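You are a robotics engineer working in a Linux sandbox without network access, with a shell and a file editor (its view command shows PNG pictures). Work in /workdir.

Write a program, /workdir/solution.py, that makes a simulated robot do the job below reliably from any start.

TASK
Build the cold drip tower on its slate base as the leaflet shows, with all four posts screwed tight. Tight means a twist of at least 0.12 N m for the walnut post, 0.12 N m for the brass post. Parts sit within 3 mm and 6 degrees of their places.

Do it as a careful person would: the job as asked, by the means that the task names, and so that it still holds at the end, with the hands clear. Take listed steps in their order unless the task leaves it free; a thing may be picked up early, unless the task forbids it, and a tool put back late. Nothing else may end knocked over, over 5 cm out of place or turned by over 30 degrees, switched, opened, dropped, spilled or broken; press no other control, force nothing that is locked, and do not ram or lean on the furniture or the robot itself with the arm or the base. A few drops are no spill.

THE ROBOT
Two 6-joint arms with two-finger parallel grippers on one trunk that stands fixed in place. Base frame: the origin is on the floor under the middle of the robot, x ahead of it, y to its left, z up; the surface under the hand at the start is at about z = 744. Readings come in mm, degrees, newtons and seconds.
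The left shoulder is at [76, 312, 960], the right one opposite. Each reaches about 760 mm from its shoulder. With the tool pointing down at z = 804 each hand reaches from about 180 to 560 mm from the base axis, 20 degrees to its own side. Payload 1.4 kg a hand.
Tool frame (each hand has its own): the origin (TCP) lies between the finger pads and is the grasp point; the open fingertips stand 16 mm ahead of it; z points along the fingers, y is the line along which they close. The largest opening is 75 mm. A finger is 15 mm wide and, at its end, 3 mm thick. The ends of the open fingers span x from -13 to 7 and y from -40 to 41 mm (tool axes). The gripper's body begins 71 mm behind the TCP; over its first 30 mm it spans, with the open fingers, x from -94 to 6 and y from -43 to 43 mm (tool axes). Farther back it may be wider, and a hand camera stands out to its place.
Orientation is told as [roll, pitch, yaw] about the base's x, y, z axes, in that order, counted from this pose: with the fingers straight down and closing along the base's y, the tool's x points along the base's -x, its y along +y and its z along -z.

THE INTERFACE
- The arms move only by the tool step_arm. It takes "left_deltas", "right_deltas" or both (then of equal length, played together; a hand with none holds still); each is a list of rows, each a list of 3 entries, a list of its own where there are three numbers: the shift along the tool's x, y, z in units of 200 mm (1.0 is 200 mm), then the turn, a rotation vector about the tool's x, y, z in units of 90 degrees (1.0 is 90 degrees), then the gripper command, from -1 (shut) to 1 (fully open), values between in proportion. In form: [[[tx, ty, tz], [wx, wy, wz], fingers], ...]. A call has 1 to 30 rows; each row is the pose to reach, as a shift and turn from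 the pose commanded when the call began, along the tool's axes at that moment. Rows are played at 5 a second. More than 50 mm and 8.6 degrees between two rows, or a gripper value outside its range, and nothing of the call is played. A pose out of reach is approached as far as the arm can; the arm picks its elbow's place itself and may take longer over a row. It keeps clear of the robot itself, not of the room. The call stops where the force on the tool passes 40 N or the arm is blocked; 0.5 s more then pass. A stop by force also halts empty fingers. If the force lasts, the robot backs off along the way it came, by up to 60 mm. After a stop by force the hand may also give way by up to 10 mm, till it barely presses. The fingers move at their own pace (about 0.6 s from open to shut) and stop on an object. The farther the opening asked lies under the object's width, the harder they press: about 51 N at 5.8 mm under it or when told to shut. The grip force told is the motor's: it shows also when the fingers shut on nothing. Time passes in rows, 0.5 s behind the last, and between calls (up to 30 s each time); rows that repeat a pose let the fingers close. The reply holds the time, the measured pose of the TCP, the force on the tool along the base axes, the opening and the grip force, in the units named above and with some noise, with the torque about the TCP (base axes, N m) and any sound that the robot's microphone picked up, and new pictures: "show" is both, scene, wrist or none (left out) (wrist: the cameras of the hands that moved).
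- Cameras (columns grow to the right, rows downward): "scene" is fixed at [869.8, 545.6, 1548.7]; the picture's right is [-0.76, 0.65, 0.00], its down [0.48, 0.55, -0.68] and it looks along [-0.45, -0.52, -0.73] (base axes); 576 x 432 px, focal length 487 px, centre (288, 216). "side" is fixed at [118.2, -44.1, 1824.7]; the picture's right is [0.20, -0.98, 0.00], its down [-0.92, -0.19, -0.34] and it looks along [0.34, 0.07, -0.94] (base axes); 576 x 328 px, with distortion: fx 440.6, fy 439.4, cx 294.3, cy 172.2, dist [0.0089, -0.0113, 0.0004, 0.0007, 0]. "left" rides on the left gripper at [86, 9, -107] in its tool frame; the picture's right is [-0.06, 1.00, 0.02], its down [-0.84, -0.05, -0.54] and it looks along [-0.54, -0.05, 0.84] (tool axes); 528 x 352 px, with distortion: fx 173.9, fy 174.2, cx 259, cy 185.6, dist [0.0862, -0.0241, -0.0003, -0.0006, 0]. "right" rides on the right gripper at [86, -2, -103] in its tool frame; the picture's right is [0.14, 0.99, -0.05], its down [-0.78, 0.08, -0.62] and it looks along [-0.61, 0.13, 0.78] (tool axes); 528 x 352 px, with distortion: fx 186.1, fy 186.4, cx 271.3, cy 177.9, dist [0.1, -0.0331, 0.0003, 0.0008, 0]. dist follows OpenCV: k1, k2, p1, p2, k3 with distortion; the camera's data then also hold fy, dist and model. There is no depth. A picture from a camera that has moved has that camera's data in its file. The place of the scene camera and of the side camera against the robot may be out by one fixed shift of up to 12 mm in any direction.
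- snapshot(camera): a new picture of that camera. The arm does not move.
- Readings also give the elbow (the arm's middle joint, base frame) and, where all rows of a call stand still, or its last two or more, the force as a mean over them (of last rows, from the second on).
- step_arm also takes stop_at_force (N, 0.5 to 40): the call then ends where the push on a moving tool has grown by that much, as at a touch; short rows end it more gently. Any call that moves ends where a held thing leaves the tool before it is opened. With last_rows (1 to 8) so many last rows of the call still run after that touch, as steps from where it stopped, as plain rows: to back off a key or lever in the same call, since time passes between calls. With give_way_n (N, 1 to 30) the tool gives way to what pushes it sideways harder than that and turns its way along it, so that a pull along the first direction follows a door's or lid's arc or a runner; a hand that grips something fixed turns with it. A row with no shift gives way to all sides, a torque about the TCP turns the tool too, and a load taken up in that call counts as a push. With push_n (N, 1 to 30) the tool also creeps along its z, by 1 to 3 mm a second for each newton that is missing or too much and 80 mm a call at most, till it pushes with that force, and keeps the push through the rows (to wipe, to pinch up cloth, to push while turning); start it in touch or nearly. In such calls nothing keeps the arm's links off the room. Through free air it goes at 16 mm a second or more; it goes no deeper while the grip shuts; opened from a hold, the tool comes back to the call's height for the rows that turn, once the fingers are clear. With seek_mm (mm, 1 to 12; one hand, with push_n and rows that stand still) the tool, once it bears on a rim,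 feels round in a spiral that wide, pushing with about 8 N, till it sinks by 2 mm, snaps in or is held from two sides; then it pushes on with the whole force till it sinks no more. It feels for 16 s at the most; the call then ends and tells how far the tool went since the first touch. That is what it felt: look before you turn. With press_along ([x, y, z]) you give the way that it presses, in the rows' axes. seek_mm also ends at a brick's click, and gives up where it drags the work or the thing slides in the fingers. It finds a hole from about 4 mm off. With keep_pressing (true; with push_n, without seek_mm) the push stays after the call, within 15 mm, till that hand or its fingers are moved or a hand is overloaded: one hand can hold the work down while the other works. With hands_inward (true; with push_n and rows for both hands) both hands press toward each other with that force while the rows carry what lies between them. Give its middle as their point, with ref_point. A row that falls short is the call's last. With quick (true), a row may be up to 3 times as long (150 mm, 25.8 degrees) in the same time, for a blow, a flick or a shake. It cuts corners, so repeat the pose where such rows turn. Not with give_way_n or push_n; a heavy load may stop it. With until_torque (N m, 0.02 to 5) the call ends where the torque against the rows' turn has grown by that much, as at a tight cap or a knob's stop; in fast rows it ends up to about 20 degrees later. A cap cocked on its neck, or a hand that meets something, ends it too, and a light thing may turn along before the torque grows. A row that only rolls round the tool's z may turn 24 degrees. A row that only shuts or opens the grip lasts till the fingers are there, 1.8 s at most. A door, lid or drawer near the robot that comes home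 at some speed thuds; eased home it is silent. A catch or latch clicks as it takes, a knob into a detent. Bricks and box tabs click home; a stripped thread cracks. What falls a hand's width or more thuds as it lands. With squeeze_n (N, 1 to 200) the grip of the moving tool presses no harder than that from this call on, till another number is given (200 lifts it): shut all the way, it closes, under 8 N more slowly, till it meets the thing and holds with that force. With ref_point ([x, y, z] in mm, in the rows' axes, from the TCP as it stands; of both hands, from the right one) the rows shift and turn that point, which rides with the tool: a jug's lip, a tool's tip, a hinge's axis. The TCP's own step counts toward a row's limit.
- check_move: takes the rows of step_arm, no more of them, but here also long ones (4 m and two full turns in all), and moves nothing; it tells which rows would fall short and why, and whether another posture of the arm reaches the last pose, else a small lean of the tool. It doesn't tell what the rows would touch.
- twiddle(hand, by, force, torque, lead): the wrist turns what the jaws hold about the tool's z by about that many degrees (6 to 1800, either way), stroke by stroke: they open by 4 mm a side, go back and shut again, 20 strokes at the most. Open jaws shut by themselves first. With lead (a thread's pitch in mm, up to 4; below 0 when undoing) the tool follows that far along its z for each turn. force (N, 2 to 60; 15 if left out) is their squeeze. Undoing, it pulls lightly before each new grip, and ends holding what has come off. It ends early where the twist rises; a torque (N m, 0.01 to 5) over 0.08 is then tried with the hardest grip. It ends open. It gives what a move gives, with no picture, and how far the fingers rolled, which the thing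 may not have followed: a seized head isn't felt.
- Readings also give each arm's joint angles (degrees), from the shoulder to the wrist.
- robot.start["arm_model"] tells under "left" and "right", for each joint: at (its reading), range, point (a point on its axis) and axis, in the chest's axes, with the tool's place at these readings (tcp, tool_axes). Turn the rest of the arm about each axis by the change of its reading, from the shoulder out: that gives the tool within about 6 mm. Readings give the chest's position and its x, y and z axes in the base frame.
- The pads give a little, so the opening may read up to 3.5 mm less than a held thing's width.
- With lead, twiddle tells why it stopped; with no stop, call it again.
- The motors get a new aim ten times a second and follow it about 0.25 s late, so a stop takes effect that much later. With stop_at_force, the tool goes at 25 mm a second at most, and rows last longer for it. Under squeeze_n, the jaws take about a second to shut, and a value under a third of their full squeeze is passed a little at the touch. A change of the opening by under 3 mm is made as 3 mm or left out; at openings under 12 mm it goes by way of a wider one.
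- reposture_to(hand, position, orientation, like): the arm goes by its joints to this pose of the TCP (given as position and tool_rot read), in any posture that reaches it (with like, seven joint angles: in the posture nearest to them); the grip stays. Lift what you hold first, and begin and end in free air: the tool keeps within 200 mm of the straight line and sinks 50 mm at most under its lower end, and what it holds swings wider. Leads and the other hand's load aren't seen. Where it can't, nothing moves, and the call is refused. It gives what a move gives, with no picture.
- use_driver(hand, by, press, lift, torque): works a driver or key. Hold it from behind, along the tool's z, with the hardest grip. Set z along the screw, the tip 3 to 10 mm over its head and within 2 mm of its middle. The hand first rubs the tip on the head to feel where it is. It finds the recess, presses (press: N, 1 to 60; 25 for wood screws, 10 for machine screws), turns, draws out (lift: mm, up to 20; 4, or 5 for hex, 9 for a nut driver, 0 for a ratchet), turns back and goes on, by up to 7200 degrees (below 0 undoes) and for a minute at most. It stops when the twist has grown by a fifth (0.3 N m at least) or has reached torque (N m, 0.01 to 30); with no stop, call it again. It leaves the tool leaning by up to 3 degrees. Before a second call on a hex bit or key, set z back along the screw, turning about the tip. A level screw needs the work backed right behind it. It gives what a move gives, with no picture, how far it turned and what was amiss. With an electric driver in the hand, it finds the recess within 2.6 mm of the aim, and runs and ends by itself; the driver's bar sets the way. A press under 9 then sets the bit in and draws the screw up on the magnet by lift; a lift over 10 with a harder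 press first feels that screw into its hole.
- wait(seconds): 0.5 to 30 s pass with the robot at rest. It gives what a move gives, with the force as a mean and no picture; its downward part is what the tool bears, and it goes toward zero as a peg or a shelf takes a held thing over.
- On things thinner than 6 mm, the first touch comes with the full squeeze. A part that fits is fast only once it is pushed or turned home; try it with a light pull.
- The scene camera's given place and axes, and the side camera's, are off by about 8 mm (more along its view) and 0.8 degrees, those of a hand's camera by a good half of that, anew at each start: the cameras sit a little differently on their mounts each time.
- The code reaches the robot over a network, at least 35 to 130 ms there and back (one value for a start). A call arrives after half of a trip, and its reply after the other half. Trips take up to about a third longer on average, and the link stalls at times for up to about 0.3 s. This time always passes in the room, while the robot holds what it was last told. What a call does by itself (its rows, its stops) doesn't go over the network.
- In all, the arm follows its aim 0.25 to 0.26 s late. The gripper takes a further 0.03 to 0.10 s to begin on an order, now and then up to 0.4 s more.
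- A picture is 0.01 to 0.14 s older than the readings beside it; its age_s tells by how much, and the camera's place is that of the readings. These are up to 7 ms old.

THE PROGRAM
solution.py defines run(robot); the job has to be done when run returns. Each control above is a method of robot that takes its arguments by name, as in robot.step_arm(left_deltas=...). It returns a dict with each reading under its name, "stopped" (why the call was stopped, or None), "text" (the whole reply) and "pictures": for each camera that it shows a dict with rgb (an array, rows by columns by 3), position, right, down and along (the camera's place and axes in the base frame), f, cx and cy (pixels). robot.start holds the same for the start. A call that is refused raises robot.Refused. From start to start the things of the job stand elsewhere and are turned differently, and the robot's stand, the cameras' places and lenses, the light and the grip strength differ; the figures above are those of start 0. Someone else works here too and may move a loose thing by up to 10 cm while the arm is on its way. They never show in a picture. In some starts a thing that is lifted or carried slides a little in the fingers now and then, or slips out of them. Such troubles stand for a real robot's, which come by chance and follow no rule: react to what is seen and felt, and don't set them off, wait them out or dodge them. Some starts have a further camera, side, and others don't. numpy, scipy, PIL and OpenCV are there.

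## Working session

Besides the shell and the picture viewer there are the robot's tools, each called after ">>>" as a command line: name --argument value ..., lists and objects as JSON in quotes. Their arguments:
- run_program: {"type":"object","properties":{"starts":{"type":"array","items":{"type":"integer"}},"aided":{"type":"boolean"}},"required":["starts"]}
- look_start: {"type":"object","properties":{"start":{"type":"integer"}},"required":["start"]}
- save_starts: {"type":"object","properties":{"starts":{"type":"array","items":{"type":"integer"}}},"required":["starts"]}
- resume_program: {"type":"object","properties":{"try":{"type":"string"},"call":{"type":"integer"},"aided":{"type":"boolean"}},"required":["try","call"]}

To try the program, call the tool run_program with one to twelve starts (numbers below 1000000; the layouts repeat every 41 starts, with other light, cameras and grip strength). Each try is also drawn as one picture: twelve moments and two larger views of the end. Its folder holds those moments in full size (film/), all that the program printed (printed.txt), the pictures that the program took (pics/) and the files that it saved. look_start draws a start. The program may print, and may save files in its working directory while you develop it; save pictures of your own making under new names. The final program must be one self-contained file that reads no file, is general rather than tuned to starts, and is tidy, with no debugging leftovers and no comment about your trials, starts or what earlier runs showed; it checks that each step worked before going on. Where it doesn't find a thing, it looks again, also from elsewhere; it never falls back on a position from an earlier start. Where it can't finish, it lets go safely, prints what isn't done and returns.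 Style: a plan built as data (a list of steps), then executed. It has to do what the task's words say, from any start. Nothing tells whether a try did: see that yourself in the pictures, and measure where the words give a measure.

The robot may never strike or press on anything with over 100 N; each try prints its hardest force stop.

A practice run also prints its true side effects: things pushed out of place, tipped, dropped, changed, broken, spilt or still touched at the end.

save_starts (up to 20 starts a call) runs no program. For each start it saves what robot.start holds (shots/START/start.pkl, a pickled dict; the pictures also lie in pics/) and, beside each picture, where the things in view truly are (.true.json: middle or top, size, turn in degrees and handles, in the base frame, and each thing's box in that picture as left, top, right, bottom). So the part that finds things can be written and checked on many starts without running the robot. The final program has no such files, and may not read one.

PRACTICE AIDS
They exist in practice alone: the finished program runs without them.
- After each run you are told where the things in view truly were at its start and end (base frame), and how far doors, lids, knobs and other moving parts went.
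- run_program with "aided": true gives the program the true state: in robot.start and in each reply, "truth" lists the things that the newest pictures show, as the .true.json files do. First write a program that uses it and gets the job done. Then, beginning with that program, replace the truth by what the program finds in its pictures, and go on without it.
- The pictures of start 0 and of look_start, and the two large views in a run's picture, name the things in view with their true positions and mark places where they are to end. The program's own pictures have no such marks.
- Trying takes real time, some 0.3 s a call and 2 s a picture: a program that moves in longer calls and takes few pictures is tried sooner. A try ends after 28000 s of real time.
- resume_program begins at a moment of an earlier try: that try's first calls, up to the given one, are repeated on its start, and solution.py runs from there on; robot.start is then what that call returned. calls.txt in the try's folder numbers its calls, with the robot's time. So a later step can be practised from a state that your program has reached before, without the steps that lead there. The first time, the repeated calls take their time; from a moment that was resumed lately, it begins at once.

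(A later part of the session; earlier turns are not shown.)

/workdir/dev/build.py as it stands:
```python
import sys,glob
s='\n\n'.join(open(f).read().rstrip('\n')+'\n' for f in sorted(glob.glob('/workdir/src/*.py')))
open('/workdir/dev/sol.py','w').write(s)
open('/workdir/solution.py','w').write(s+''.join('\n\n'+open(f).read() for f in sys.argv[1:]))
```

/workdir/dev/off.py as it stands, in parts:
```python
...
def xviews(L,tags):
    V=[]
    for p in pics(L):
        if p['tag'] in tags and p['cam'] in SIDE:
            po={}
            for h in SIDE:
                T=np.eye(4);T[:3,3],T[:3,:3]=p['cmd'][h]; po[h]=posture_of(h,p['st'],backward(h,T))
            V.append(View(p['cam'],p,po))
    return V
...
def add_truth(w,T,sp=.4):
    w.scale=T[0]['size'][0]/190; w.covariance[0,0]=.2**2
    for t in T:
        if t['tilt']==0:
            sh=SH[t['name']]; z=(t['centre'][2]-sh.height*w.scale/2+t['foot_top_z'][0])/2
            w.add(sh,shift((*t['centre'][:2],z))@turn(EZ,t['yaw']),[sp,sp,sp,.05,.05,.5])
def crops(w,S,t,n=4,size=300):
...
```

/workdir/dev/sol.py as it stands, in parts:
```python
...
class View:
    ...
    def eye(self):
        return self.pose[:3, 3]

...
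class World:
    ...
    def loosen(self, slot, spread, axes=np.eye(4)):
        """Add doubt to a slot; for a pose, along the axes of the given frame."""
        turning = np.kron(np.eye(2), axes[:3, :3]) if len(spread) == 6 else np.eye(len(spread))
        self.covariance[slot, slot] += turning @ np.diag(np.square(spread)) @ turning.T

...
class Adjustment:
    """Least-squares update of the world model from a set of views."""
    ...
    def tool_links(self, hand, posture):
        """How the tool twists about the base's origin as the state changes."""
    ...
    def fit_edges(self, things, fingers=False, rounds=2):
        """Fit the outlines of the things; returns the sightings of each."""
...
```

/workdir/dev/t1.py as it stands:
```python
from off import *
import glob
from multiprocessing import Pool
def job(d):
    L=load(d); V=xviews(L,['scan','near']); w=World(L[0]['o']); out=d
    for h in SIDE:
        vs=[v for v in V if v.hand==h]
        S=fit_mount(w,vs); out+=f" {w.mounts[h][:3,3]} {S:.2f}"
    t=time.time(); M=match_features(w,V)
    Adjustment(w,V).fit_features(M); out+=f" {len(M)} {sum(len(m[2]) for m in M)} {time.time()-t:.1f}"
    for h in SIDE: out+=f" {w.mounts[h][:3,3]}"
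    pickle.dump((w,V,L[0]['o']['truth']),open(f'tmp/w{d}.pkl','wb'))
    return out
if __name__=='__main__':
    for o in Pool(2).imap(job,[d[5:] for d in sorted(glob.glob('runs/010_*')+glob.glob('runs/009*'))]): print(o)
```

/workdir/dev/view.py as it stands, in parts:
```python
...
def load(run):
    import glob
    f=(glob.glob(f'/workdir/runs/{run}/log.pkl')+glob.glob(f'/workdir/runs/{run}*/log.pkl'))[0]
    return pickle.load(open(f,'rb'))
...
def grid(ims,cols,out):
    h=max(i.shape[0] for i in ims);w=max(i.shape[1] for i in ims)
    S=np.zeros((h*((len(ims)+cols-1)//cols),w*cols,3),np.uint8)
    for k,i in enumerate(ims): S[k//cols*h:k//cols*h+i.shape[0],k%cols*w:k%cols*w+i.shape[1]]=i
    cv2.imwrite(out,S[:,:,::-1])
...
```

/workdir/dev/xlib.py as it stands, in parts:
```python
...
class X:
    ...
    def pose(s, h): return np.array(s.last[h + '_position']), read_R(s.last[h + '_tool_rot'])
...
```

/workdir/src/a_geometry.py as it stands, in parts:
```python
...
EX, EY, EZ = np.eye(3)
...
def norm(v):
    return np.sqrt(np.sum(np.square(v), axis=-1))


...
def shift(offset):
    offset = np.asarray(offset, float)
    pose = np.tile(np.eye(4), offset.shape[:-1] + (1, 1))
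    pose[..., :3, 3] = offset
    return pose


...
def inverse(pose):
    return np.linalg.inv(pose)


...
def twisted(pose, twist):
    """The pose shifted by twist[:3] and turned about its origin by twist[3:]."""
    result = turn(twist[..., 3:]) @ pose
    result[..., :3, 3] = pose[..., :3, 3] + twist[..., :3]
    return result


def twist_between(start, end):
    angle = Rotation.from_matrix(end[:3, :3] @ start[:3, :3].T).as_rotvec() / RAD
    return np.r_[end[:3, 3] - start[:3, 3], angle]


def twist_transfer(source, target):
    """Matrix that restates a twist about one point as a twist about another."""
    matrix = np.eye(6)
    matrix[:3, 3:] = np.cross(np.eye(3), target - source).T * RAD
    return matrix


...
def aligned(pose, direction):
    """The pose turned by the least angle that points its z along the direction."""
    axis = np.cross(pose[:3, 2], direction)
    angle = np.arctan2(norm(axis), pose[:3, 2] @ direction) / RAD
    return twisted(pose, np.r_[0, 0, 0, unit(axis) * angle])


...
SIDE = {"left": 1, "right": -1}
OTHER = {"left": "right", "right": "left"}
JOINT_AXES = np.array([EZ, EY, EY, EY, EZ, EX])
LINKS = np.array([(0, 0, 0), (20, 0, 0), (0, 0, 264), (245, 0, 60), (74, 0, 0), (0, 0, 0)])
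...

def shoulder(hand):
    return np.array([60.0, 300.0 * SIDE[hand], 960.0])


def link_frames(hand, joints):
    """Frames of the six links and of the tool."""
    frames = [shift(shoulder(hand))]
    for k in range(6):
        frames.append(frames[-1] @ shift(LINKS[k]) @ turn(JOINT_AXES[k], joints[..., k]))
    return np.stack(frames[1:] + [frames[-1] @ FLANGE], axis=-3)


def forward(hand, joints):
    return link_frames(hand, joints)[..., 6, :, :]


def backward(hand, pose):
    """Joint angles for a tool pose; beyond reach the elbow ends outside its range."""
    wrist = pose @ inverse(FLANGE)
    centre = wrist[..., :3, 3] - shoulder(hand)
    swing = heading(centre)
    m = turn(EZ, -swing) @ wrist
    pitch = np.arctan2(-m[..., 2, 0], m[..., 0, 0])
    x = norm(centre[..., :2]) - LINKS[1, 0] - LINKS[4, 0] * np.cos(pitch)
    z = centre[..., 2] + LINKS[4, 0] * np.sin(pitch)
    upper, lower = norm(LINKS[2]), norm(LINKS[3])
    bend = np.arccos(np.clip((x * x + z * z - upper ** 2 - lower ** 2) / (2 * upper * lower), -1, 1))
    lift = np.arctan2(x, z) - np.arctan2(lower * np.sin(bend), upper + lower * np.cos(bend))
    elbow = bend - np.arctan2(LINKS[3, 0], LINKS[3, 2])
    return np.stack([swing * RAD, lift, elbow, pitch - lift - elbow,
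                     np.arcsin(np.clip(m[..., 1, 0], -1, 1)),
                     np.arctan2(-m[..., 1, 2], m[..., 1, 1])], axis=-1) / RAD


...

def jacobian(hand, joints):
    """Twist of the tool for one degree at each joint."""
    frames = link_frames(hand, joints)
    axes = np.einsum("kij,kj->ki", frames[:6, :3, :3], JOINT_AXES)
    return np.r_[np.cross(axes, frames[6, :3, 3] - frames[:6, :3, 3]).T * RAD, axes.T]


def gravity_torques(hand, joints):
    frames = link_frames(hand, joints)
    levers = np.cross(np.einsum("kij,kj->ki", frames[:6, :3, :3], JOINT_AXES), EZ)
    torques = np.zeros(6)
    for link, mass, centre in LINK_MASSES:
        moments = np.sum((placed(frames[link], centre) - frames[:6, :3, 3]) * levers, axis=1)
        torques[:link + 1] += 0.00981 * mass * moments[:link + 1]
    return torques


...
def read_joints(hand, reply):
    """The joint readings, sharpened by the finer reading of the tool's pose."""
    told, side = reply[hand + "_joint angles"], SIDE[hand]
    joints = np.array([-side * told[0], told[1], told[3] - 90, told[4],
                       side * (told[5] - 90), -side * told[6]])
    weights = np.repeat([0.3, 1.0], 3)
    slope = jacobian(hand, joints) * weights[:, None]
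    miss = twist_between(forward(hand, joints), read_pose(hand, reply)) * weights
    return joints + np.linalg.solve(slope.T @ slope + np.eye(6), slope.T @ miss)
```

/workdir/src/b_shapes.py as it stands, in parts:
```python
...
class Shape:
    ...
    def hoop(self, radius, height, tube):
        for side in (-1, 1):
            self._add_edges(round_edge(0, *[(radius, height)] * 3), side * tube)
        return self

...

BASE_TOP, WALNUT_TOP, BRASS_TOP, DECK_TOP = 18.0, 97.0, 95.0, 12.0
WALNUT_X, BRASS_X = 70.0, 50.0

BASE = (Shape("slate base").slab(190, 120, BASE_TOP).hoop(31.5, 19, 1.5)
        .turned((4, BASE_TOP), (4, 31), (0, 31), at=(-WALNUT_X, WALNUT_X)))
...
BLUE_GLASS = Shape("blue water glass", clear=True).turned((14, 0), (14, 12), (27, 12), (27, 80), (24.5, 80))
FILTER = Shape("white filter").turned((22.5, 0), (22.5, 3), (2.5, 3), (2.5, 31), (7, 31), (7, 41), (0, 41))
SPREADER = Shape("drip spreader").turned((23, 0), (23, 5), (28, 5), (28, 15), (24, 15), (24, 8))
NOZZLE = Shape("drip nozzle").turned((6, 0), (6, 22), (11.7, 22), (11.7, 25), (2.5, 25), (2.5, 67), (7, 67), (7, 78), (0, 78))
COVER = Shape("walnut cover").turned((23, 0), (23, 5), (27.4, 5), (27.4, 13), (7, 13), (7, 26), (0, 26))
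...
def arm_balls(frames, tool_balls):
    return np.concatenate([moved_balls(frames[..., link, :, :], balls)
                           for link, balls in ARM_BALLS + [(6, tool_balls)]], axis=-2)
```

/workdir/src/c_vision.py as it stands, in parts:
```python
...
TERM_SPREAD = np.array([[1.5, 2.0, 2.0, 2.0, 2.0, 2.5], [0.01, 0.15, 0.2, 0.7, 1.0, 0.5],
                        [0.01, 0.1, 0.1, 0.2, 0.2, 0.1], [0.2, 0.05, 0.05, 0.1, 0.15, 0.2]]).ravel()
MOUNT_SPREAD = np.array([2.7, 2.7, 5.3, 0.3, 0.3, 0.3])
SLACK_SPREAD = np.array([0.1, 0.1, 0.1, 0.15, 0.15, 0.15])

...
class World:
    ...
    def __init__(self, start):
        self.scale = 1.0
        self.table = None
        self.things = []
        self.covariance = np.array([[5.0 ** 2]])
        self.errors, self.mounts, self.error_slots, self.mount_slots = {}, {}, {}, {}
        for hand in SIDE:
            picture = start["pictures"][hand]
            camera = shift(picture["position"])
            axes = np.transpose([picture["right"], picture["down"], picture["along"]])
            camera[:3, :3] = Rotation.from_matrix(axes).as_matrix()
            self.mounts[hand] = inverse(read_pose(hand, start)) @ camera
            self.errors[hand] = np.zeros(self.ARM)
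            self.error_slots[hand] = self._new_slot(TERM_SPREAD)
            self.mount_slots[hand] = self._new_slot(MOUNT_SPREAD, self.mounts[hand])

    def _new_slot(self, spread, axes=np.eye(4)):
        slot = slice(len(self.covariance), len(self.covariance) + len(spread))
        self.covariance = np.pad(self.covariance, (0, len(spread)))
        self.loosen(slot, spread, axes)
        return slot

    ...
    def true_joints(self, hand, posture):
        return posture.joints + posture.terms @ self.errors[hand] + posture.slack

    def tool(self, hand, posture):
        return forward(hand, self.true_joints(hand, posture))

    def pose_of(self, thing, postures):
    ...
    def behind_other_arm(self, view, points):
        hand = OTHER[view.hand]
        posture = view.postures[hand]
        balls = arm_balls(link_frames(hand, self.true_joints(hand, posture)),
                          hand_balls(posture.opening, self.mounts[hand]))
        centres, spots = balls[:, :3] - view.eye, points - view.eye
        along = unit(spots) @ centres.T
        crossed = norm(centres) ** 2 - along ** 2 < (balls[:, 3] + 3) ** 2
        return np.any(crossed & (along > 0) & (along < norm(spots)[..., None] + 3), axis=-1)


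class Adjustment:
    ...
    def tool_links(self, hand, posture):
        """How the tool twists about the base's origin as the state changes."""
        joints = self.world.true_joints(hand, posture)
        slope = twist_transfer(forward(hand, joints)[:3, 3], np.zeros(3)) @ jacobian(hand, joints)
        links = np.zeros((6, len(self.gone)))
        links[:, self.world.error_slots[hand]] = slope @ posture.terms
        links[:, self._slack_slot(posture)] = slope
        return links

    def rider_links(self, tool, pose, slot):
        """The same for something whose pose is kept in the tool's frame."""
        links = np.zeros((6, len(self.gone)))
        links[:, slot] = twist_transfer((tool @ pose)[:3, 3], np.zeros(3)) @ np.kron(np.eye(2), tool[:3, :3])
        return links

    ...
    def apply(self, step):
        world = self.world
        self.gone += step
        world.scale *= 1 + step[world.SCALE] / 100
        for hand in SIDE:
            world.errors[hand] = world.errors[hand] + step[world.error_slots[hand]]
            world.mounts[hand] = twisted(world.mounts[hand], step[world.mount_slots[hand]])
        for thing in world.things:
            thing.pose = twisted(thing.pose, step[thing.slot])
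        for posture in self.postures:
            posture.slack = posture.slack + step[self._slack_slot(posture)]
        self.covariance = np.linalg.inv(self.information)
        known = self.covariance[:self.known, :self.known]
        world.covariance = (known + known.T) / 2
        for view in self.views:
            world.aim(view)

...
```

View /workdir/tmp/a.png

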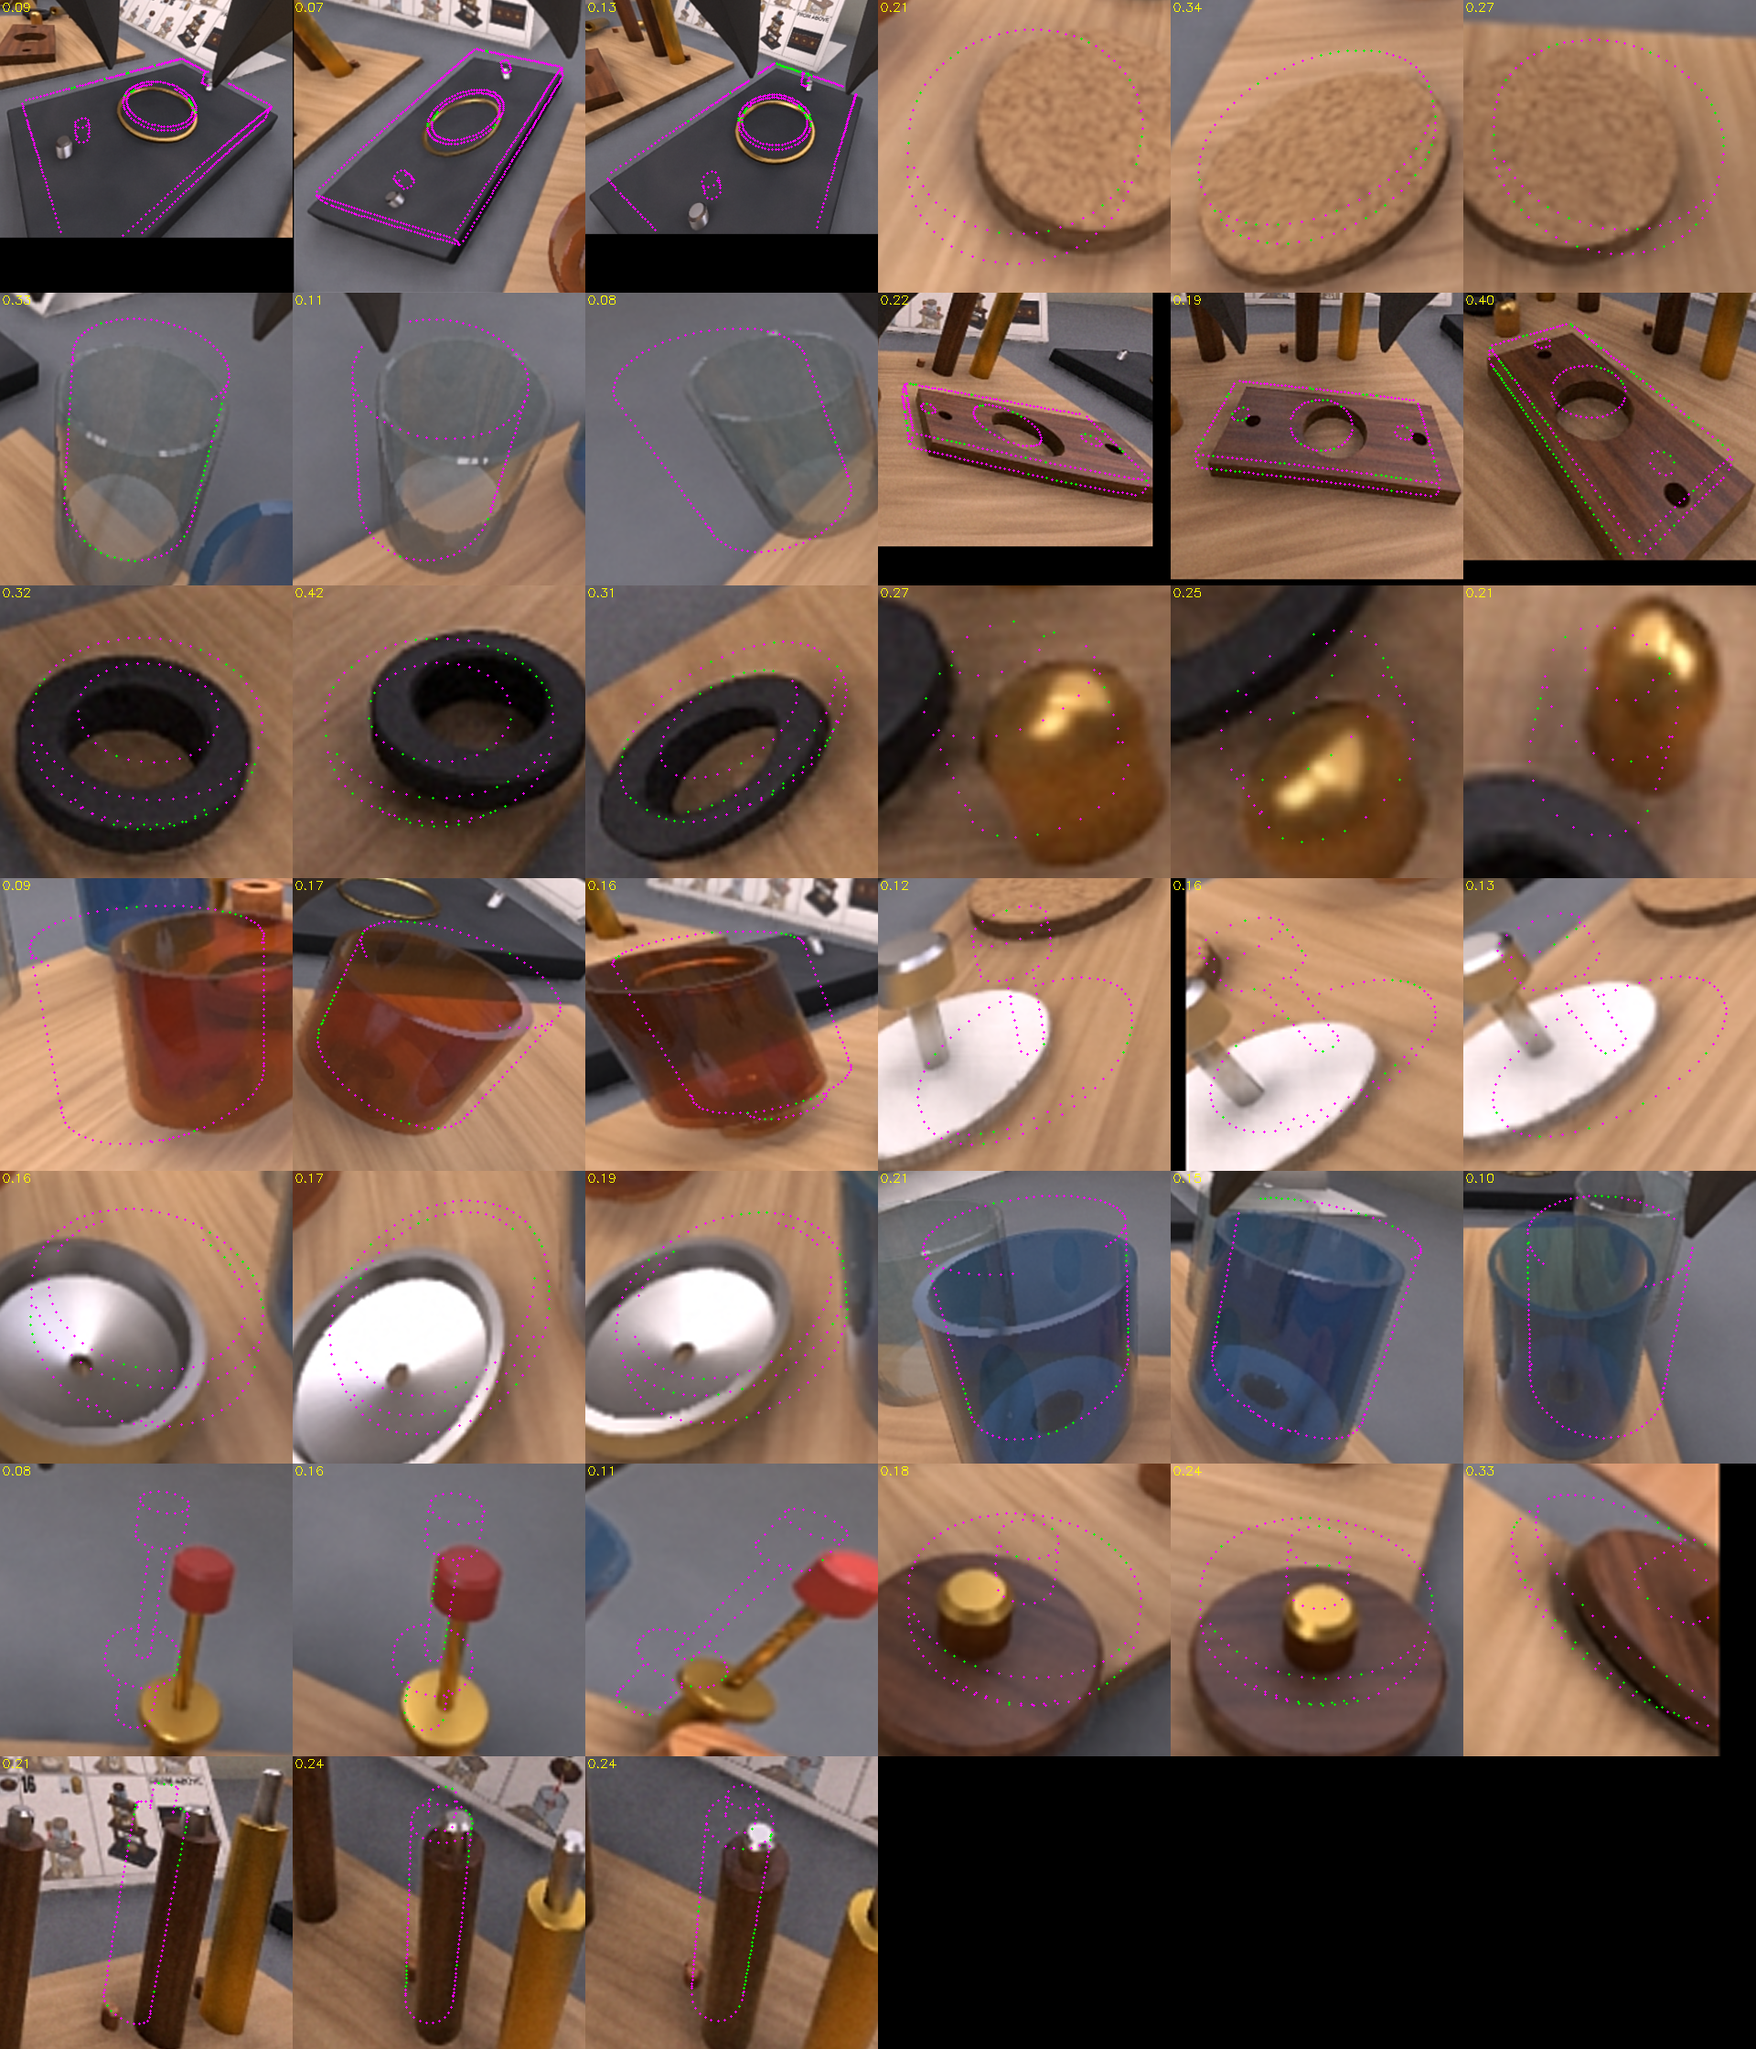

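```bash
cd /workdir && cat > dev/t3.py <<'E'
from off import *
for d in sys.argv[1:]:
    w,V,T=pickle.load(open(f'tmp/w{d}.pkl','rb')); add_truth(w,T,8); P0=[t.pose for t in w.things]
    for h in SIDE: print(w.errors[h][:12], np.sqrt(np.diag(w.covariance)[w.error_slots[h]])[:12])
    A=Adjustment(w,V[:26]); 
    for v in (V[4],V[17]):
        l=twist_transfer(np.zeros(3),np.array([450,250*SIDE[v.hand],750.]))@A.tool_links(v.hand,v.posture); print(np.sqrt(np.diag(l@A.covariance@l.T)))
    S=A.fit_edges(list(w.things),False,4)
    for h in SIDE: print(w.errors[h][:12], w.mounts[h][:3,3])
    for t,p in zip(w.things,P0):
        print(t.shape.name,p[:3,3].round(),twist_between(p,t.pose),len(S[t]),np.mean([s.support for s in S[t]]).round(2))
E
python3 dev/t3.py 009_start82 010_start43
```

```text
[-1.12 -0.05 -0.16  0.25  0.23 -5.77  0.    0.05  0.05  0.45 -0.08  0.  ] [0.15 0.48 0.65 0.34 0.1  0.21 0.01 0.03 0.12 0.19 0.72 0.5 ]
[-0.56  0.93 -0.92  3.52 -1.42 -0.69  0.    0.02  0.09  0.45  0.49  0.  ] [0.17 0.48 0.69 0.33 0.1  0.19 0.01 0.03 0.13 0.19 0.59 0.5 ]
[1.99 1.7  1.8  0.19 0.26 0.31]
[1.88 1.92 1.95 0.19 0.28 0.3 ]
[-0.85  0.21 -1.    0.2   0.27 -5.5   0.    0.03  0.14  0.51  0.09  0.  ] [  90.8     7.   -107.54]
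[-0.7   1.39 -1.75  3.49 -1.37 -0.97  0.   -0.02  0.15  0.52  0.42  0.  ] [ 79.78  -8.4  -97.32]
slate base [502. -83. 744.] [-6.39 -8.6   0.76  0.03  0.21 -0.9 ] 24 0.79
cork coaster [ 331. -250.  755.] [-6.87 -6.25 -1.84  0.02 -0.02  0.  ] 10 0.73
glass server [ 572. -256.  755.] [-2.73 -8.62 -5.79 -0.01  0.    0.  ] 13 0.55
short deck [439. 142. 755.] [-2.   -7.13 -1.05 -0.04  0.05 -0.81] 19 0.88
black seat ring [318. 261. 755.] [-0.71 -4.87 -1.25  0.01  0.01 -0.  ] 12 0.92
black seat ring [475. 298. 755.] [ 0.33 -8.02 -2.16 -0.01  0.   -0.  ] 14 0.84
brass finial [464. 250. 755.] [-0.51 -7.43 -0.76  0.   -0.   -0.  ] 15 0.79
amber grounds glass [ 424. -256.  755.] [-2.93 -4.55 -4.22 -0.01 -0.    0.  ] 15 0.4
white filter [ 339. -333.  755.] [ 0.4  -3.   -9.41 -0.   -0.   -0.  ] 10 0.24
drip spreader [ 465. -327.  755.] [-8.05 -6.29 -3.83 -0.02  0.01  0.  ] 13 0.46
blue water glass [ 540. -332.  755.] [ -6.4  -11.6   -2.97   0.01   0.     0.  ] 12 0.76
drip nozzle [ 579. -416.  755.] [ 1.73 -2.93  9.58 -0.01  0.01  0.  ] 8 0.21
walnut cover [ 438. -460.  755.] [-2.47 -1.51 -1.68 -0.   -0.   -0.  ] 11 0.32
walnut post [538. 152. 755.] [-1.85 -8.31 -1.79  0.02  0.02 -0.  ] 19 0.7
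[ 2.71 -0.07 -0.53  1.56 -1.89  1.74  0.    0.07  0.08  0.36  0.33  0.  ] [0.39 0.8  1.1  0.79 0.17 0.3  0.01 0.05 0.16 0.29 0.85 0.5 ]
[ 1.64 -0.56 -0.45 -3.84  1.75  4.24  0.    0.09  0.    0.39  0.11  0.  ] [0.3  1.03 1.21 0.87 0.22 0.35 0.01 0.05 0.17 0.31 0.9  0.5 ]
[2.66 3.11 3.92 0.26 0.37 0.49]
[3.06 2.59 4.06 0.26 0.33 0.46]
[ 1.86 -0.6  -0.06  0.74 -1.66  1.52  0.    0.09  0.07  0.38 -0.24  0.  ] [  76.88   12.08 -105.41]
[ 0.99 -1.46  0.82 -4.64  2.11  3.85  0.    0.12 -0.02  0.28 -0.13 -0.  ] [  84.62  -10.75 -109.65]
slate base [391.  -4. 745.] [ 4.    7.9   2.65 -0.04  0.1   1.19] 21 0.77
cork coaster [ 215. -215.  754.] [ 4.55 -1.64  0.68 -0.01 -0.   -0.  ] 8 0.46
glass server [ 305. -218.  754.] [ 6.95 -1.16  4.   -0.01 -0.02  0.  ] 11 0.39
short deck [360. 175. 754.] [-1.3   6.88  1.93 -0.07  0.    1.93] 13 0.9
black seat ring [248. 237. 754.] [-1.19  3.27 -7.93  0.01  0.    0.  ] 7 0.54
brass finial [339. 275. 754.] [ 1.35  0.26 -7.39  0.    0.   -0.  ] 9 0.38
black seat ring [363. 338. 754.] [-4.99  5.57 -1.14  0.    0.01  0.  ] 9 0.85
brass finial [411. 358. 754.] [ 7.78 -5.88  0.02 -0.   -0.   -0.  ] 9 0.31
amber grounds glass [ 383. -232.  754.] [ 7.23  6.71  1.89 -0.01 -0.02  0.  ] 13 0.46
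white filter [ 202. -305.  754.] [ 5.32 -1.85  5.73  0.02  0.    0.  ] 8 0.38
drip spreader [ 297. -319.  754.] [ 0.17  1.65  2.07 -0.01 -0.01 -0.  ] 10 0.28
blue water glass [ 403. -297.  754.] [5.13 0.54 2.99 0.01 0.01 0.  ] 14 0.3
drip nozzle [ 333. -418.  754.] [ 1.65  2.39  5.29  0.   -0.01  0.  ] 10 0.19
walnut cover [ 237. -393.  754.] [ 0.6   4.66  3.11 -0.    0.   -0.  ] 8 0.28
walnut post [464. 226. 754.] [ 5.19 -7.29  4.57 -0.06 -0.01 -0.  ] 12 0.26
```

```bash
cd /workdir && cat >> dev/off.py <<'E'
def rigid(P,Q):
    P=np.array(P);Q=np.array(Q); R=Rotation.align_vectors(Q-Q.mean(0),P-P.mean(0))[0].as_matrix(); G=np.eye(4);G[:3,:3]=R;G[:3,3]=Q.mean(0)-R@P.mean(0); return G
def lock(d):
    G=np.eye(4)
    for sp in (8,4,2):
        w,V,T=pickle.load(open(f'/workdir/tmp/w{d}.pkl','rb')); add_truth(w,T,sp); P0=[t.pose for t in w.things]
        for t in w.things: t.pose=G@t.pose; w.loosen(t.slot,[0,0,0,.2,.2,.5])
        S=Adjustment(w,V[:26]).fit_edges(list(w.things),False,3 if sp>2 else 2)
        good=[k for k,t in enumerate(w.things) if np.mean([s.support for s in S[t]])>.68]
        G=rigid([P0[k][:3,3] for k in good],[w.things[k].pose[:3,3] for k in good]) if len(good)>5 else w.things[0].pose@inverse(P0[0])
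    if len(V)>26: S=Adjustment(w,V[26:]).fit_edges(list(w.things),False,3)
    return w,V,P0,G,S
E
cat > dev/t3.py <<'E'
from off import *
w,V,P0,G,S=lock(sys.argv[1]); print(twist_between(np.eye(4),G))
ims=[]
for t,p in zip(w.things,P0):
    print(t.shape.name,twist_between(G@p,t.pose)[:3],len(S[t]),np.mean([s.support for s in S[t]]).round(2))
    if t is not w.things[5]: ims+=crops(w,S,t,3,296)
grid(ims,6,'tmp/a.png')
E
python3 dev/t3.py 009_start82
```

```text
[-25.71  -3.16   7.52  -0.12   1.23  -0.93]
slate base [-1.61  0.46  2.51] 25 0.8
cork coaster [-0.28  0.66 -0.92] 14 0.79
glass server [ 0.29  0.71 -0.87] 23 0.69
short deck [-0.68  0.43  0.12] 20 0.92
black seat ring [-0.95  0.34 -0.84] 7 0.81
black seat ring [-0.95 -0.38 -0.32] 15 0.68
brass finial [-0.99  0.35  0.38] 15 0.73
amber grounds glass [-1.    0.8  -0.12] 18 0.71
white filter [-1.39  0.78  3.29] 13 0.73
drip spreader [-2.08 -1.2  -3.92] 18 0.48
blue water glass [0.49 0.04 0.03] 20 0.75
drip nozzle [ 1.53 -0.71 -0.6 ] 11 0.57
walnut cover [-0.82  0.12 -0.9 ] 10 0.82
walnut post [-0.76  0.59 -0.07] 18 0.83
```

View /workdir/tmp/a.png

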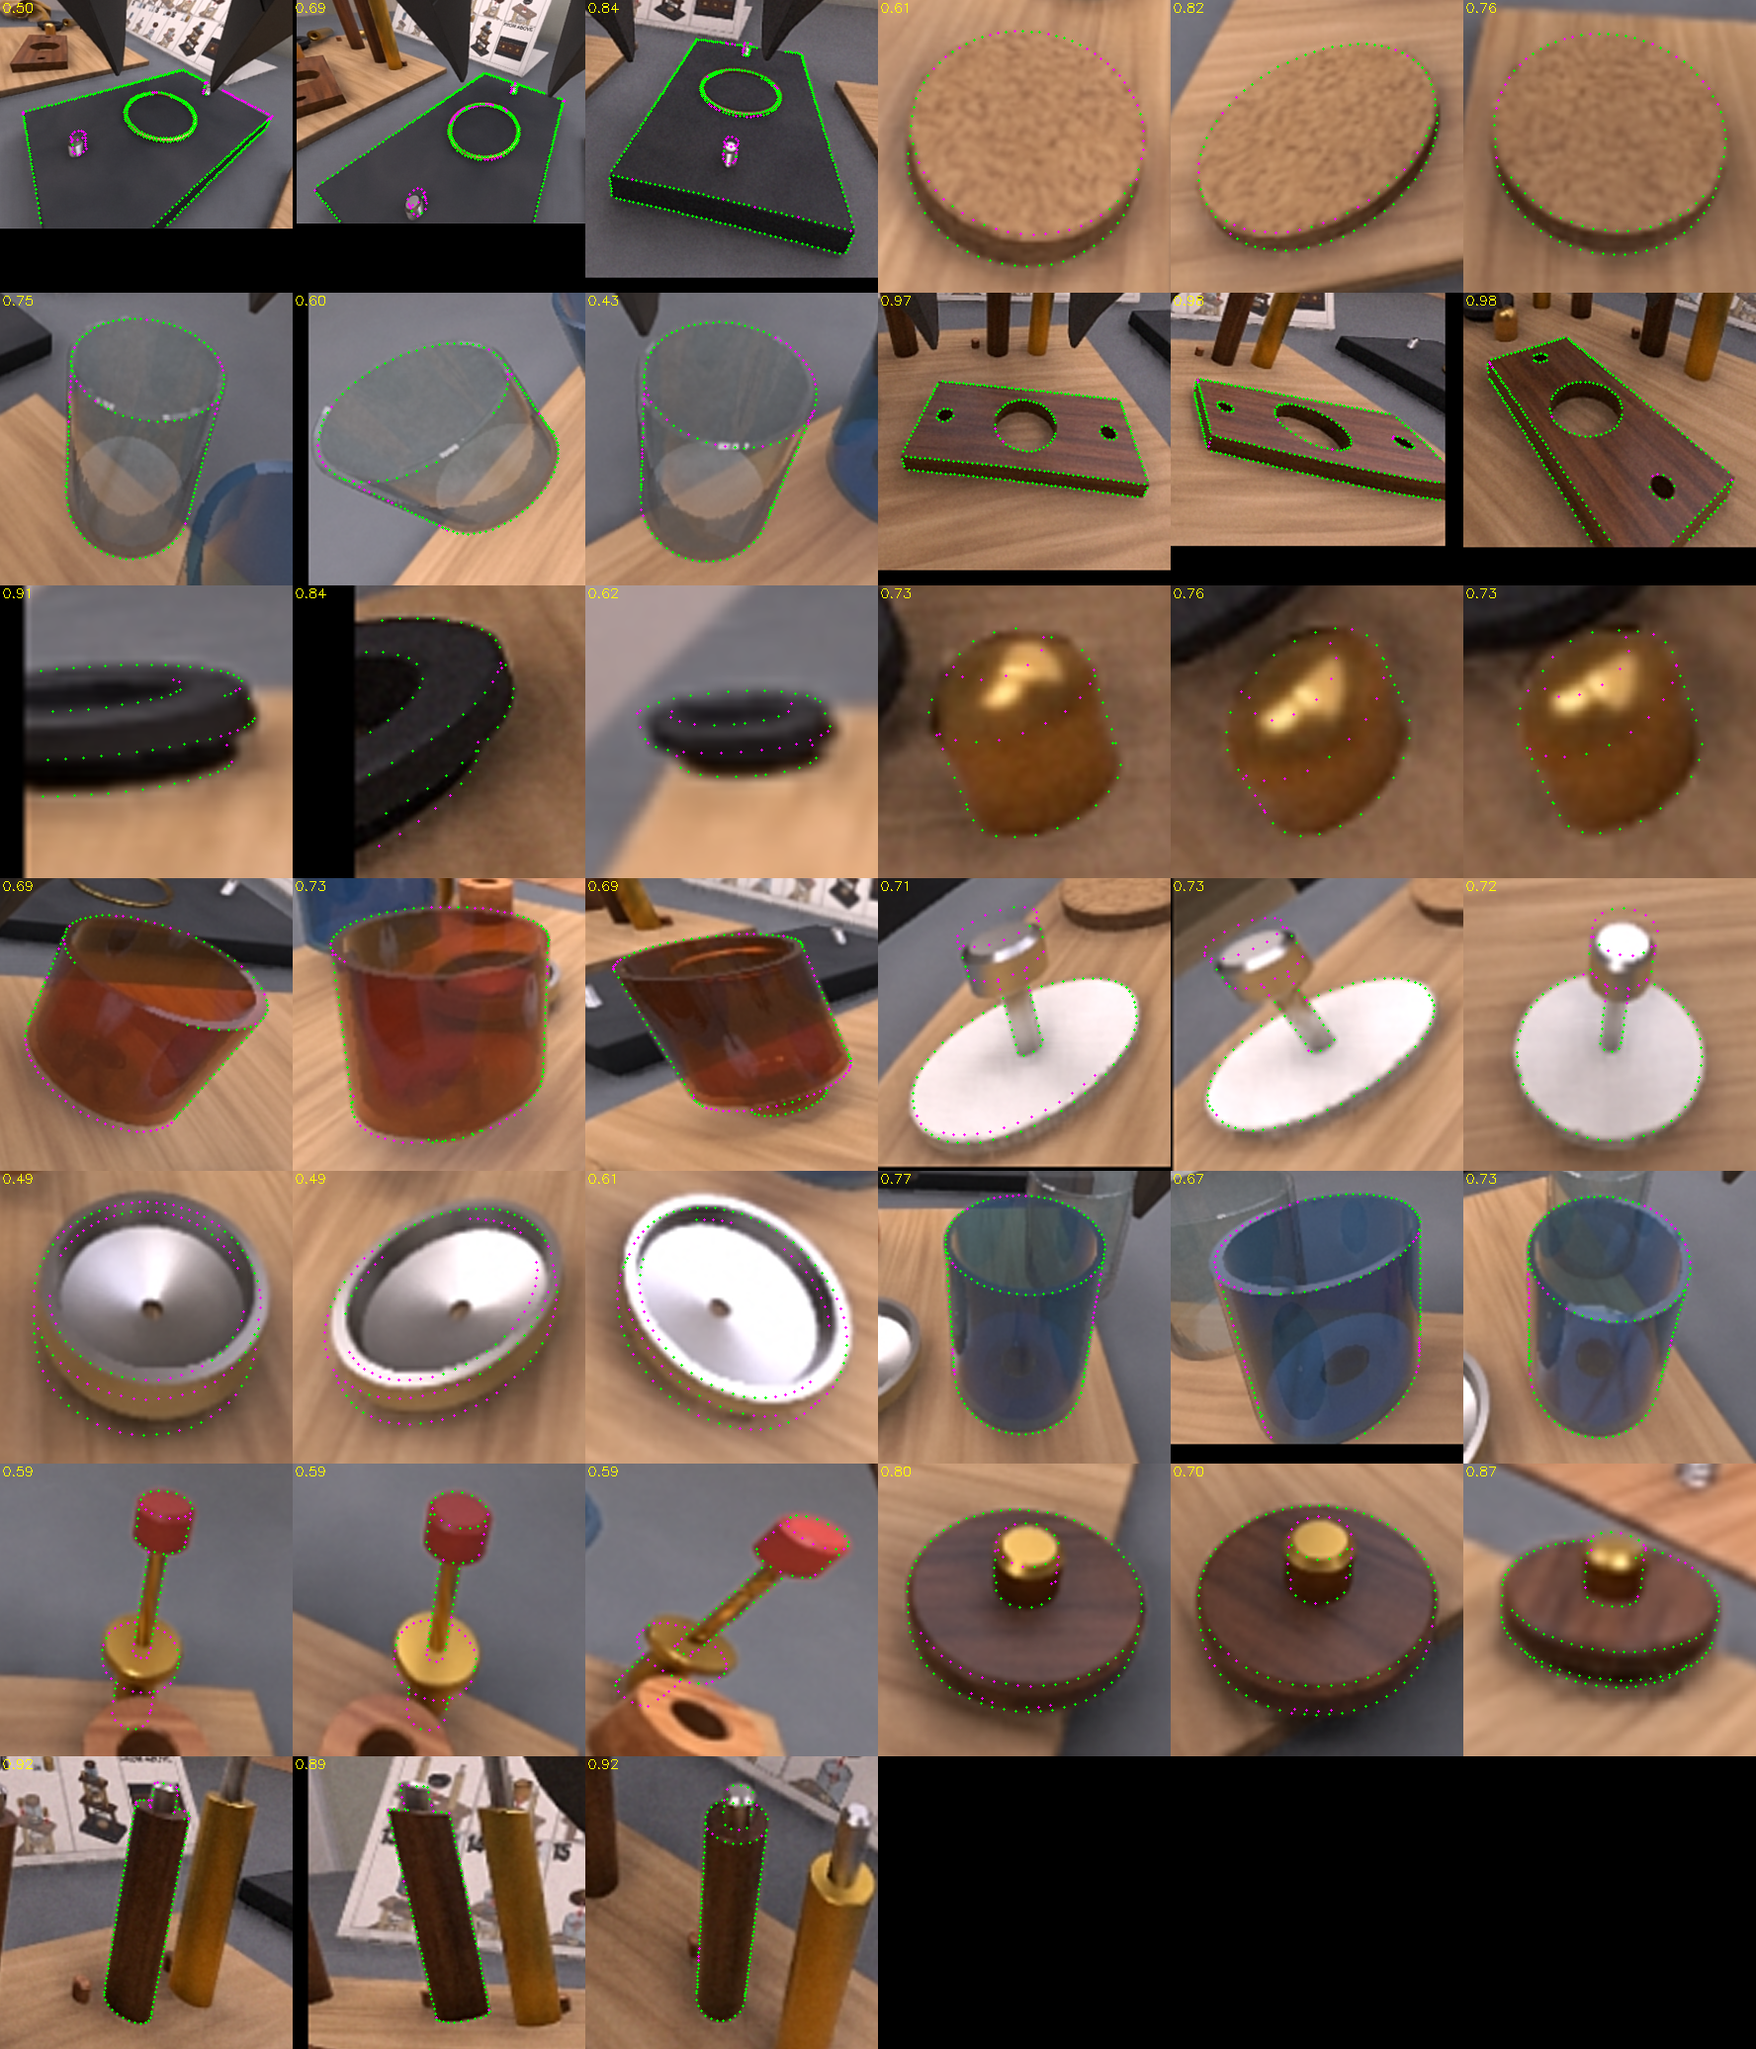

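```bash
cd /workdir && python3 - <<'E'
s=open('src/c_vision.py').read()
s=s.replace("SLACK_SPREAD =","STAND_SPREAD = np.array([3.0, 3.0, 3.0, 0.8, 0.8, 0.1])\nSLACK_SPREAD =")
s=s.replace("""        self.errors, self.mounts, self.error_slots, self.mount_slots = {}, {}, {}, {}
""","""        self.errors, self.stands, self.mounts = {}, {}, {}
        self.error_slots, self.stand_slots, self.mount_slots = {}, {}, {}
""")
s=s.replace("""            self.error_slots[hand] = self._new_slot(TERM_SPREAD)
""","""            self.stands[hand] = shift(shoulder(hand))
            self.error_slots[hand] = self._new_slot(TERM_SPREAD)
            self.stand_slots[hand] = self._new_slot(STAND_SPREAD)
""")
s=s.replace("""    def tool(self, hand, posture):
        return forward(hand, self.true_joints(hand, posture))
""","""    def frames(self, hand, posture):
        return link_frames(self.stands[hand], self.true_joints(hand, posture))

    def tool(self, hand, posture):
        return self.frames(hand, posture)[6]
""")
s=s.replace("""arm_balls(link_frames(hand, self.true_joints(hand, posture)),
                          hand_balls""","arm_balls(self.frames(hand, posture), hand_balls")
s=s.replace("""        joints = self.world.true_joints(hand, posture)
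        slope = twist_transfer(forward(hand, joints)[:3, 3], np.zeros(3)) @ jacobian(hand, joints)
        links = np.zeros((6, len(self.gone)))
""","""        frames = self.world.frames(hand, posture)
        slope = twist_transfer(frames[6, :3, 3], np.zeros(3)) @ jacobian(frames)
        links = self.rider_links(np.eye(4), self.world.stands[hand], self.world.stand_slots[hand])
""")
s=s.replace("""            world.mounts[hand] = twisted""","""            world.stands[hand] = twisted(world.stands[hand], step[world.stand_slots[hand]])
            world.mounts[hand] = twisted""")
s=s.replace("gravity_torques(hand, joints)","gravity_torques(joints)").replace("self.stands[hand] = shift(shoulder(hand))","self.stands[hand] = STANDS[hand]")
open('src/c_vision.py','w').write(s)
s=open('src/a_geometry.py').read()
s=s.replace('''def shoulder(hand):
    return np.array([60.0, 300.0 * SIDE[hand], 960.0])


''','').replace("JOINT_AXES = np","STANDS = {hand: shift((60, 300 * side, 960)) for hand, side in SIDE.items()}\nJOINT_AXES = np")
s=s.replace("def link_frames(hand, joints)","def link_frames(stand, joints)").replace("[shift(shoulder(hand))]","[stand]").replace("""def forward(hand, joints):
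    return link_frames(hand, joints)""","""def forward(stand, joints):
    return link_frames(stand, joints)""").replace("def backward(hand, pose)","def backward(stand, pose)").replace("wrist = pose @","wrist = inverse(stand) @ pose @").replace(" - shoulder(hand)","")
s=s.replace("def jacobian(hand, joints):","def jacobian(frames):").replace('''each joint."""
    frames = link_frames(hand, joints)
''','''each joint."""
''').replace("""def gravity_torques(hand, joints):
    frames = link_frames(hand, joints)""","""def gravity_torques(joints):
    frames = link_frames(np.eye(4), joints)""")
s=s.replace("""    slope = jacobian(hand, joints) * weights[:, None]
    miss = twist_between(forward(hand, joints), ""","""    frames = link_frames(STANDS[hand], joints)
    slope = jacobian(frames) * weights[:, None]
    miss = twist_between(frames[6], """)
open('src/a_geometry.py','w').write(s)
s=open('dev/off.py').read()
s=s.replace("backward(h,T)","backward(STANDS[h],T)").replace("; w.loosen(t.slot,[0,0,0,.2,.2,.5])","; w.loosen(t.slot,[0,0,0,.01,.01,1.5])").replace("t.pose=G@t.pose;","t.pose=aligned(G@t.pose,EZ);")
open('dev/off.py','w').write(s)
s=open('src/b_shapes.py').read()
s=s.replace("= 18.0, 97.0","= 20.0, 97.0").replace("hoop(31.5, 19, 1.5)","hoop(31.5, 21.5, 1.5)").replace("(22.5, 3), (2.5, 3), (2.5, 31), (7, 31), (7, 41)","(22.5, 6), (2.5, 6), (2.5, 30), (7, 30), (7, 40.5)").replace("(0, 41))","(0, 40.5))")
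s=s.replace("(6, 22), (11.7, 22), (11.7, 25), (2.5, 25)","(6, 25), (11.7, 25), (11.7, 28), (2.5, 28)").replace("(23, 0), (23, 5), (28, 5), (28, 15), (24, 15), (24, 8))","(23, 0), (23, 5), (28, 5), (28, 15), (24.5, 15), (24.5, 8))")
open('src/b_shapes.py','w').write(s)
E
grep -n "hand, joints\|shoulder" src/*.py; python3 dev/build.py; python3 dev/t1.py >/dev/null; cat > dev/t4.py <<'E'
from off import *
import glob
from multiprocessing import Pool
def job(d):
    w,V,P0,G,S=lock(d); pickle.dump((w,V,P0,G),open(f'tmp/l{d}.pkl','wb'))
    c=shift((400,0,750)); E=np.array([twist_between(G@p,t.pose)[:3] for t,p in zip(w.things,P0)])
    return f"{d} G {twist_between(c,G@c)} L {twist_between(STANDS['left'],w.stands['left'])[:5]} R {twist_between(STANDS['right'],w.stands['right'])[:5]}\n   {norm(E).round(1)} {np.array([np.mean([s.support for s in S[t]]) for t in w.things])}"
if __name__=='__main__':
    for o in Pool(2).imap(job,[d[5:] for d in sorted(glob.glob('runs/010_*')+glob.glob('runs/009*'))]): print(o)
E
python3 dev/t4.py
```

```text
009_start82 G [-4.82 -3.15  3.26  0.16 -0.05 -0.46] L [-1.48  3.52  0.9  -0.01 -1.11] R [ 4.17 -0.01 -1.37 -0.12 -0.62]
   [1.7 0.6 1.5 0.5 1.5 1.5 0.9 2.5 1.3 2.8 1.9 3.1 1.2 1. ] [0.73 0.76 0.66 0.9  0.81 0.68 0.72 0.45 0.67 0.54 0.72 0.63 0.81 0.83]
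010_start41 G [-1.8  -2.52 -1.15  0.1  -0.38 -0.39] L [-1.86  4.31 -0.17  0.29 -1.25] R [ 3.83  0.97  0.46 -0.09 -0.97]
   [1.7 0.5 5.1 1.1 2.  2.4 0.9 0.8 1.6 4.1 3.2 4.  2.8 0.2] [0.84 0.73 0.49 0.9  0.91 0.88 0.82 0.78 0.76 0.53 0.86 0.66 0.82 0.72]
010_start43 G [ 4.33  7.05 -0.94  0.01 -0.1   1.43] L [ 2.54 -1.77 -2.42  0.34 -1.02] R [-7.46 -3.51  2.82 -0.3  -0.14]
   [0.6 1.2 0.8 0.9 0.3 0.9 0.6 0.9 0.2 1.3 3.  0.6 0.9 0.8 1.2] [0.9  0.84 0.84 0.93 0.91 0.89 0.96 0.83 0.91 0.79 0.66 0.87 0.76 0.92 0.81]
010_start47 G [ 1.09 -3.74  0.75 -0.02  0.06 -0.58] L [-4.19  1.38 -1.78 -0.   -1.02] R [ 4.54  1.72  1.96 -0.17 -0.71]
   [1.4 1.1 2.3 0.5 1.1 1.1 1.9 1.2 1.2 1.3 4.8 0.7 1.7 1.7 1.1] [0.87 0.75 0.76 0.93 0.85 0.69 0.84 0.85 0.94 0.85 0.64 0.92 0.73 0.87 0.74]
010_start49 G [ 1.16 -1.7  -0.09 -0.13 -0.16  0.97] L [ 1.78 -3.41 -2.22  0.01 -1.04] R [-4.64 -0.45  2.29 -0.05 -0.34]
   [1.3 1.2 1.9 2.  2.1 3.7 3.6 0.4 1.3 5.2 3.1 2.4 2.2 4.3] [0.84 0.78 0.9  0.9  0.86 0.45 0.63 0.85 0.83 0.57 0.93 0.73 0.86 0.63]
010_start52 G [ 1.17  6.   -0.27 -0.08  0.3   0.8 ] L [ 5.05 -2.05  0.44  0.21 -0.2 ] R [-4.58 -1.67  0.08 -0.16 -0.98]
   [2.  3.1 1.8 0.6 0.6 1.4 1.  1.3 2.1 1.4 0.7 0.8 2.3 2.  1.3 1.2] [0.88 0.64 0.76 0.92 0.95 0.86 0.75 0.9  0.56 0.94 0.84 0.66 0.83 0.65 0.84 0.9 ]
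010_start56 G [ 3.73 -0.39 -2.21  0.14  0.23 -0.38] L [-3.73 -0.24 -1.53 -0.04 -0.87] R [ 0.43  2.05  5.29 -0.06 -0.52]
   [0.7 1.1 1.5 1.2 1.1 1.1 0.4 0.9 1.5 3.  2.1 2.3 2.4 0.5] [0.86 0.74 0.84 0.87 0.93 0.95 0.91 0.9  0.8  0.59 0.91 0.67 0.86 0.85]
010_start58 G [-4.88 -1.7   0.41 -0.14 -0.3  -1.3 ] L [-4.76  6.   -1.33  0.02 -0.73] R [ 7.23 -1.26 -0.89  0.03 -0.97]
   [1.2 1.1 2.8 1.6 1.8 2.7 6.6 5.4 1.  2.1 4.2 3.1 1.7] [0.84 0.73 0.58 0.91 0.91 0.75 0.46 0.37 0.87 0.8  0.57 0.76 0.81]
010_start69 G [ 5.59 -5.94 -1.79  0.23  0.06 -1.56] L [-7.53  0.44  3.19 -0.04 -1.27] R [ 5.19  4.35  0.19  0.1  -0.49]
   [1.6 1.  1.4 1.2 1.1 1.1 1.1 0.4 1.2 5.7 1.5 2.4 1.5 0.7] [0.87 0.71 0.79 0.95 0.93 0.95 0.94 0.88 0.83 0.64 0.98 0.75 0.91 0.85]
010_start72 G [-2.48 -1.35  1.82  0.01  0.1  -0.46] L [-1.71  0.51  2.64  0.3  -0.97] R [ 3.48  1.17 -4.1   0.02 -0.43]
   [1.9 0.6 2.1 1.5 0.7 2.1 0.9 1.3 1.1 1.1 3.5 1.4 1.4 0.6 0.5] [0.88 0.83 0.8  0.87 0.93 0.73 0.58 0.89 0.89 0.83 0.68 0.83 0.71 0.91 0.82]
010_start74 G [ 1.9  -0.44 -0.26  0.11  0.12 -0.2 ] L [-3.85  0.45 -1.44 -0.04 -0.45] R [ 0.96  1.63  2.5  -0.28 -0.61]
   [1.7 1.1 2.5 0.9 0.7 1.4 0.5 1.1 1.1 0.4 1.1 3.  2.5 5.5 0.4] [0.89 0.76 0.81 0.91 0.96 0.91 0.93 0.92 0.73 0.93 0.84 0.5  0.97 0.52 0.9 ]
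010_start76 G [-4.92 -0.61 -2.13 -0.07  0.38 -0.38] L [ 0.02  1.03  0.06 -0.04 -0.51] R [ 5.07  0.95  0.28 -0.02 -1.11]
   [0.8 1.  0.8 0.3 0.9 1.5 1.  0.8 1.6 0.7 4.7 0.7 2.  1.1 0.6] [0.91 0.84 0.77 0.83 0.95 0.91 0.95 0.91 0.9  0.85 0.74 0.91 0.57 0.89 0.88]
010_start81 G [ 2.63 -0.78 -0.75 -0.13 -0.08 -0.29] L [-4.61 -0.72  1.93 -0.03 -0.36] R [ 1.11  2.82 -0.8  -0.02 -0.67]
   [1.  2.  2.  1.3 1.  1.4 0.8 1.6 1.  2.5 0.8 3.2 1.3 1.4 0.9 1.3] [0.84 0.73 0.69 0.9  0.94 0.93 0.88 0.93 0.91 0.86 0.82 0.64 0.91 0.7  0.84 0.9 ]
```

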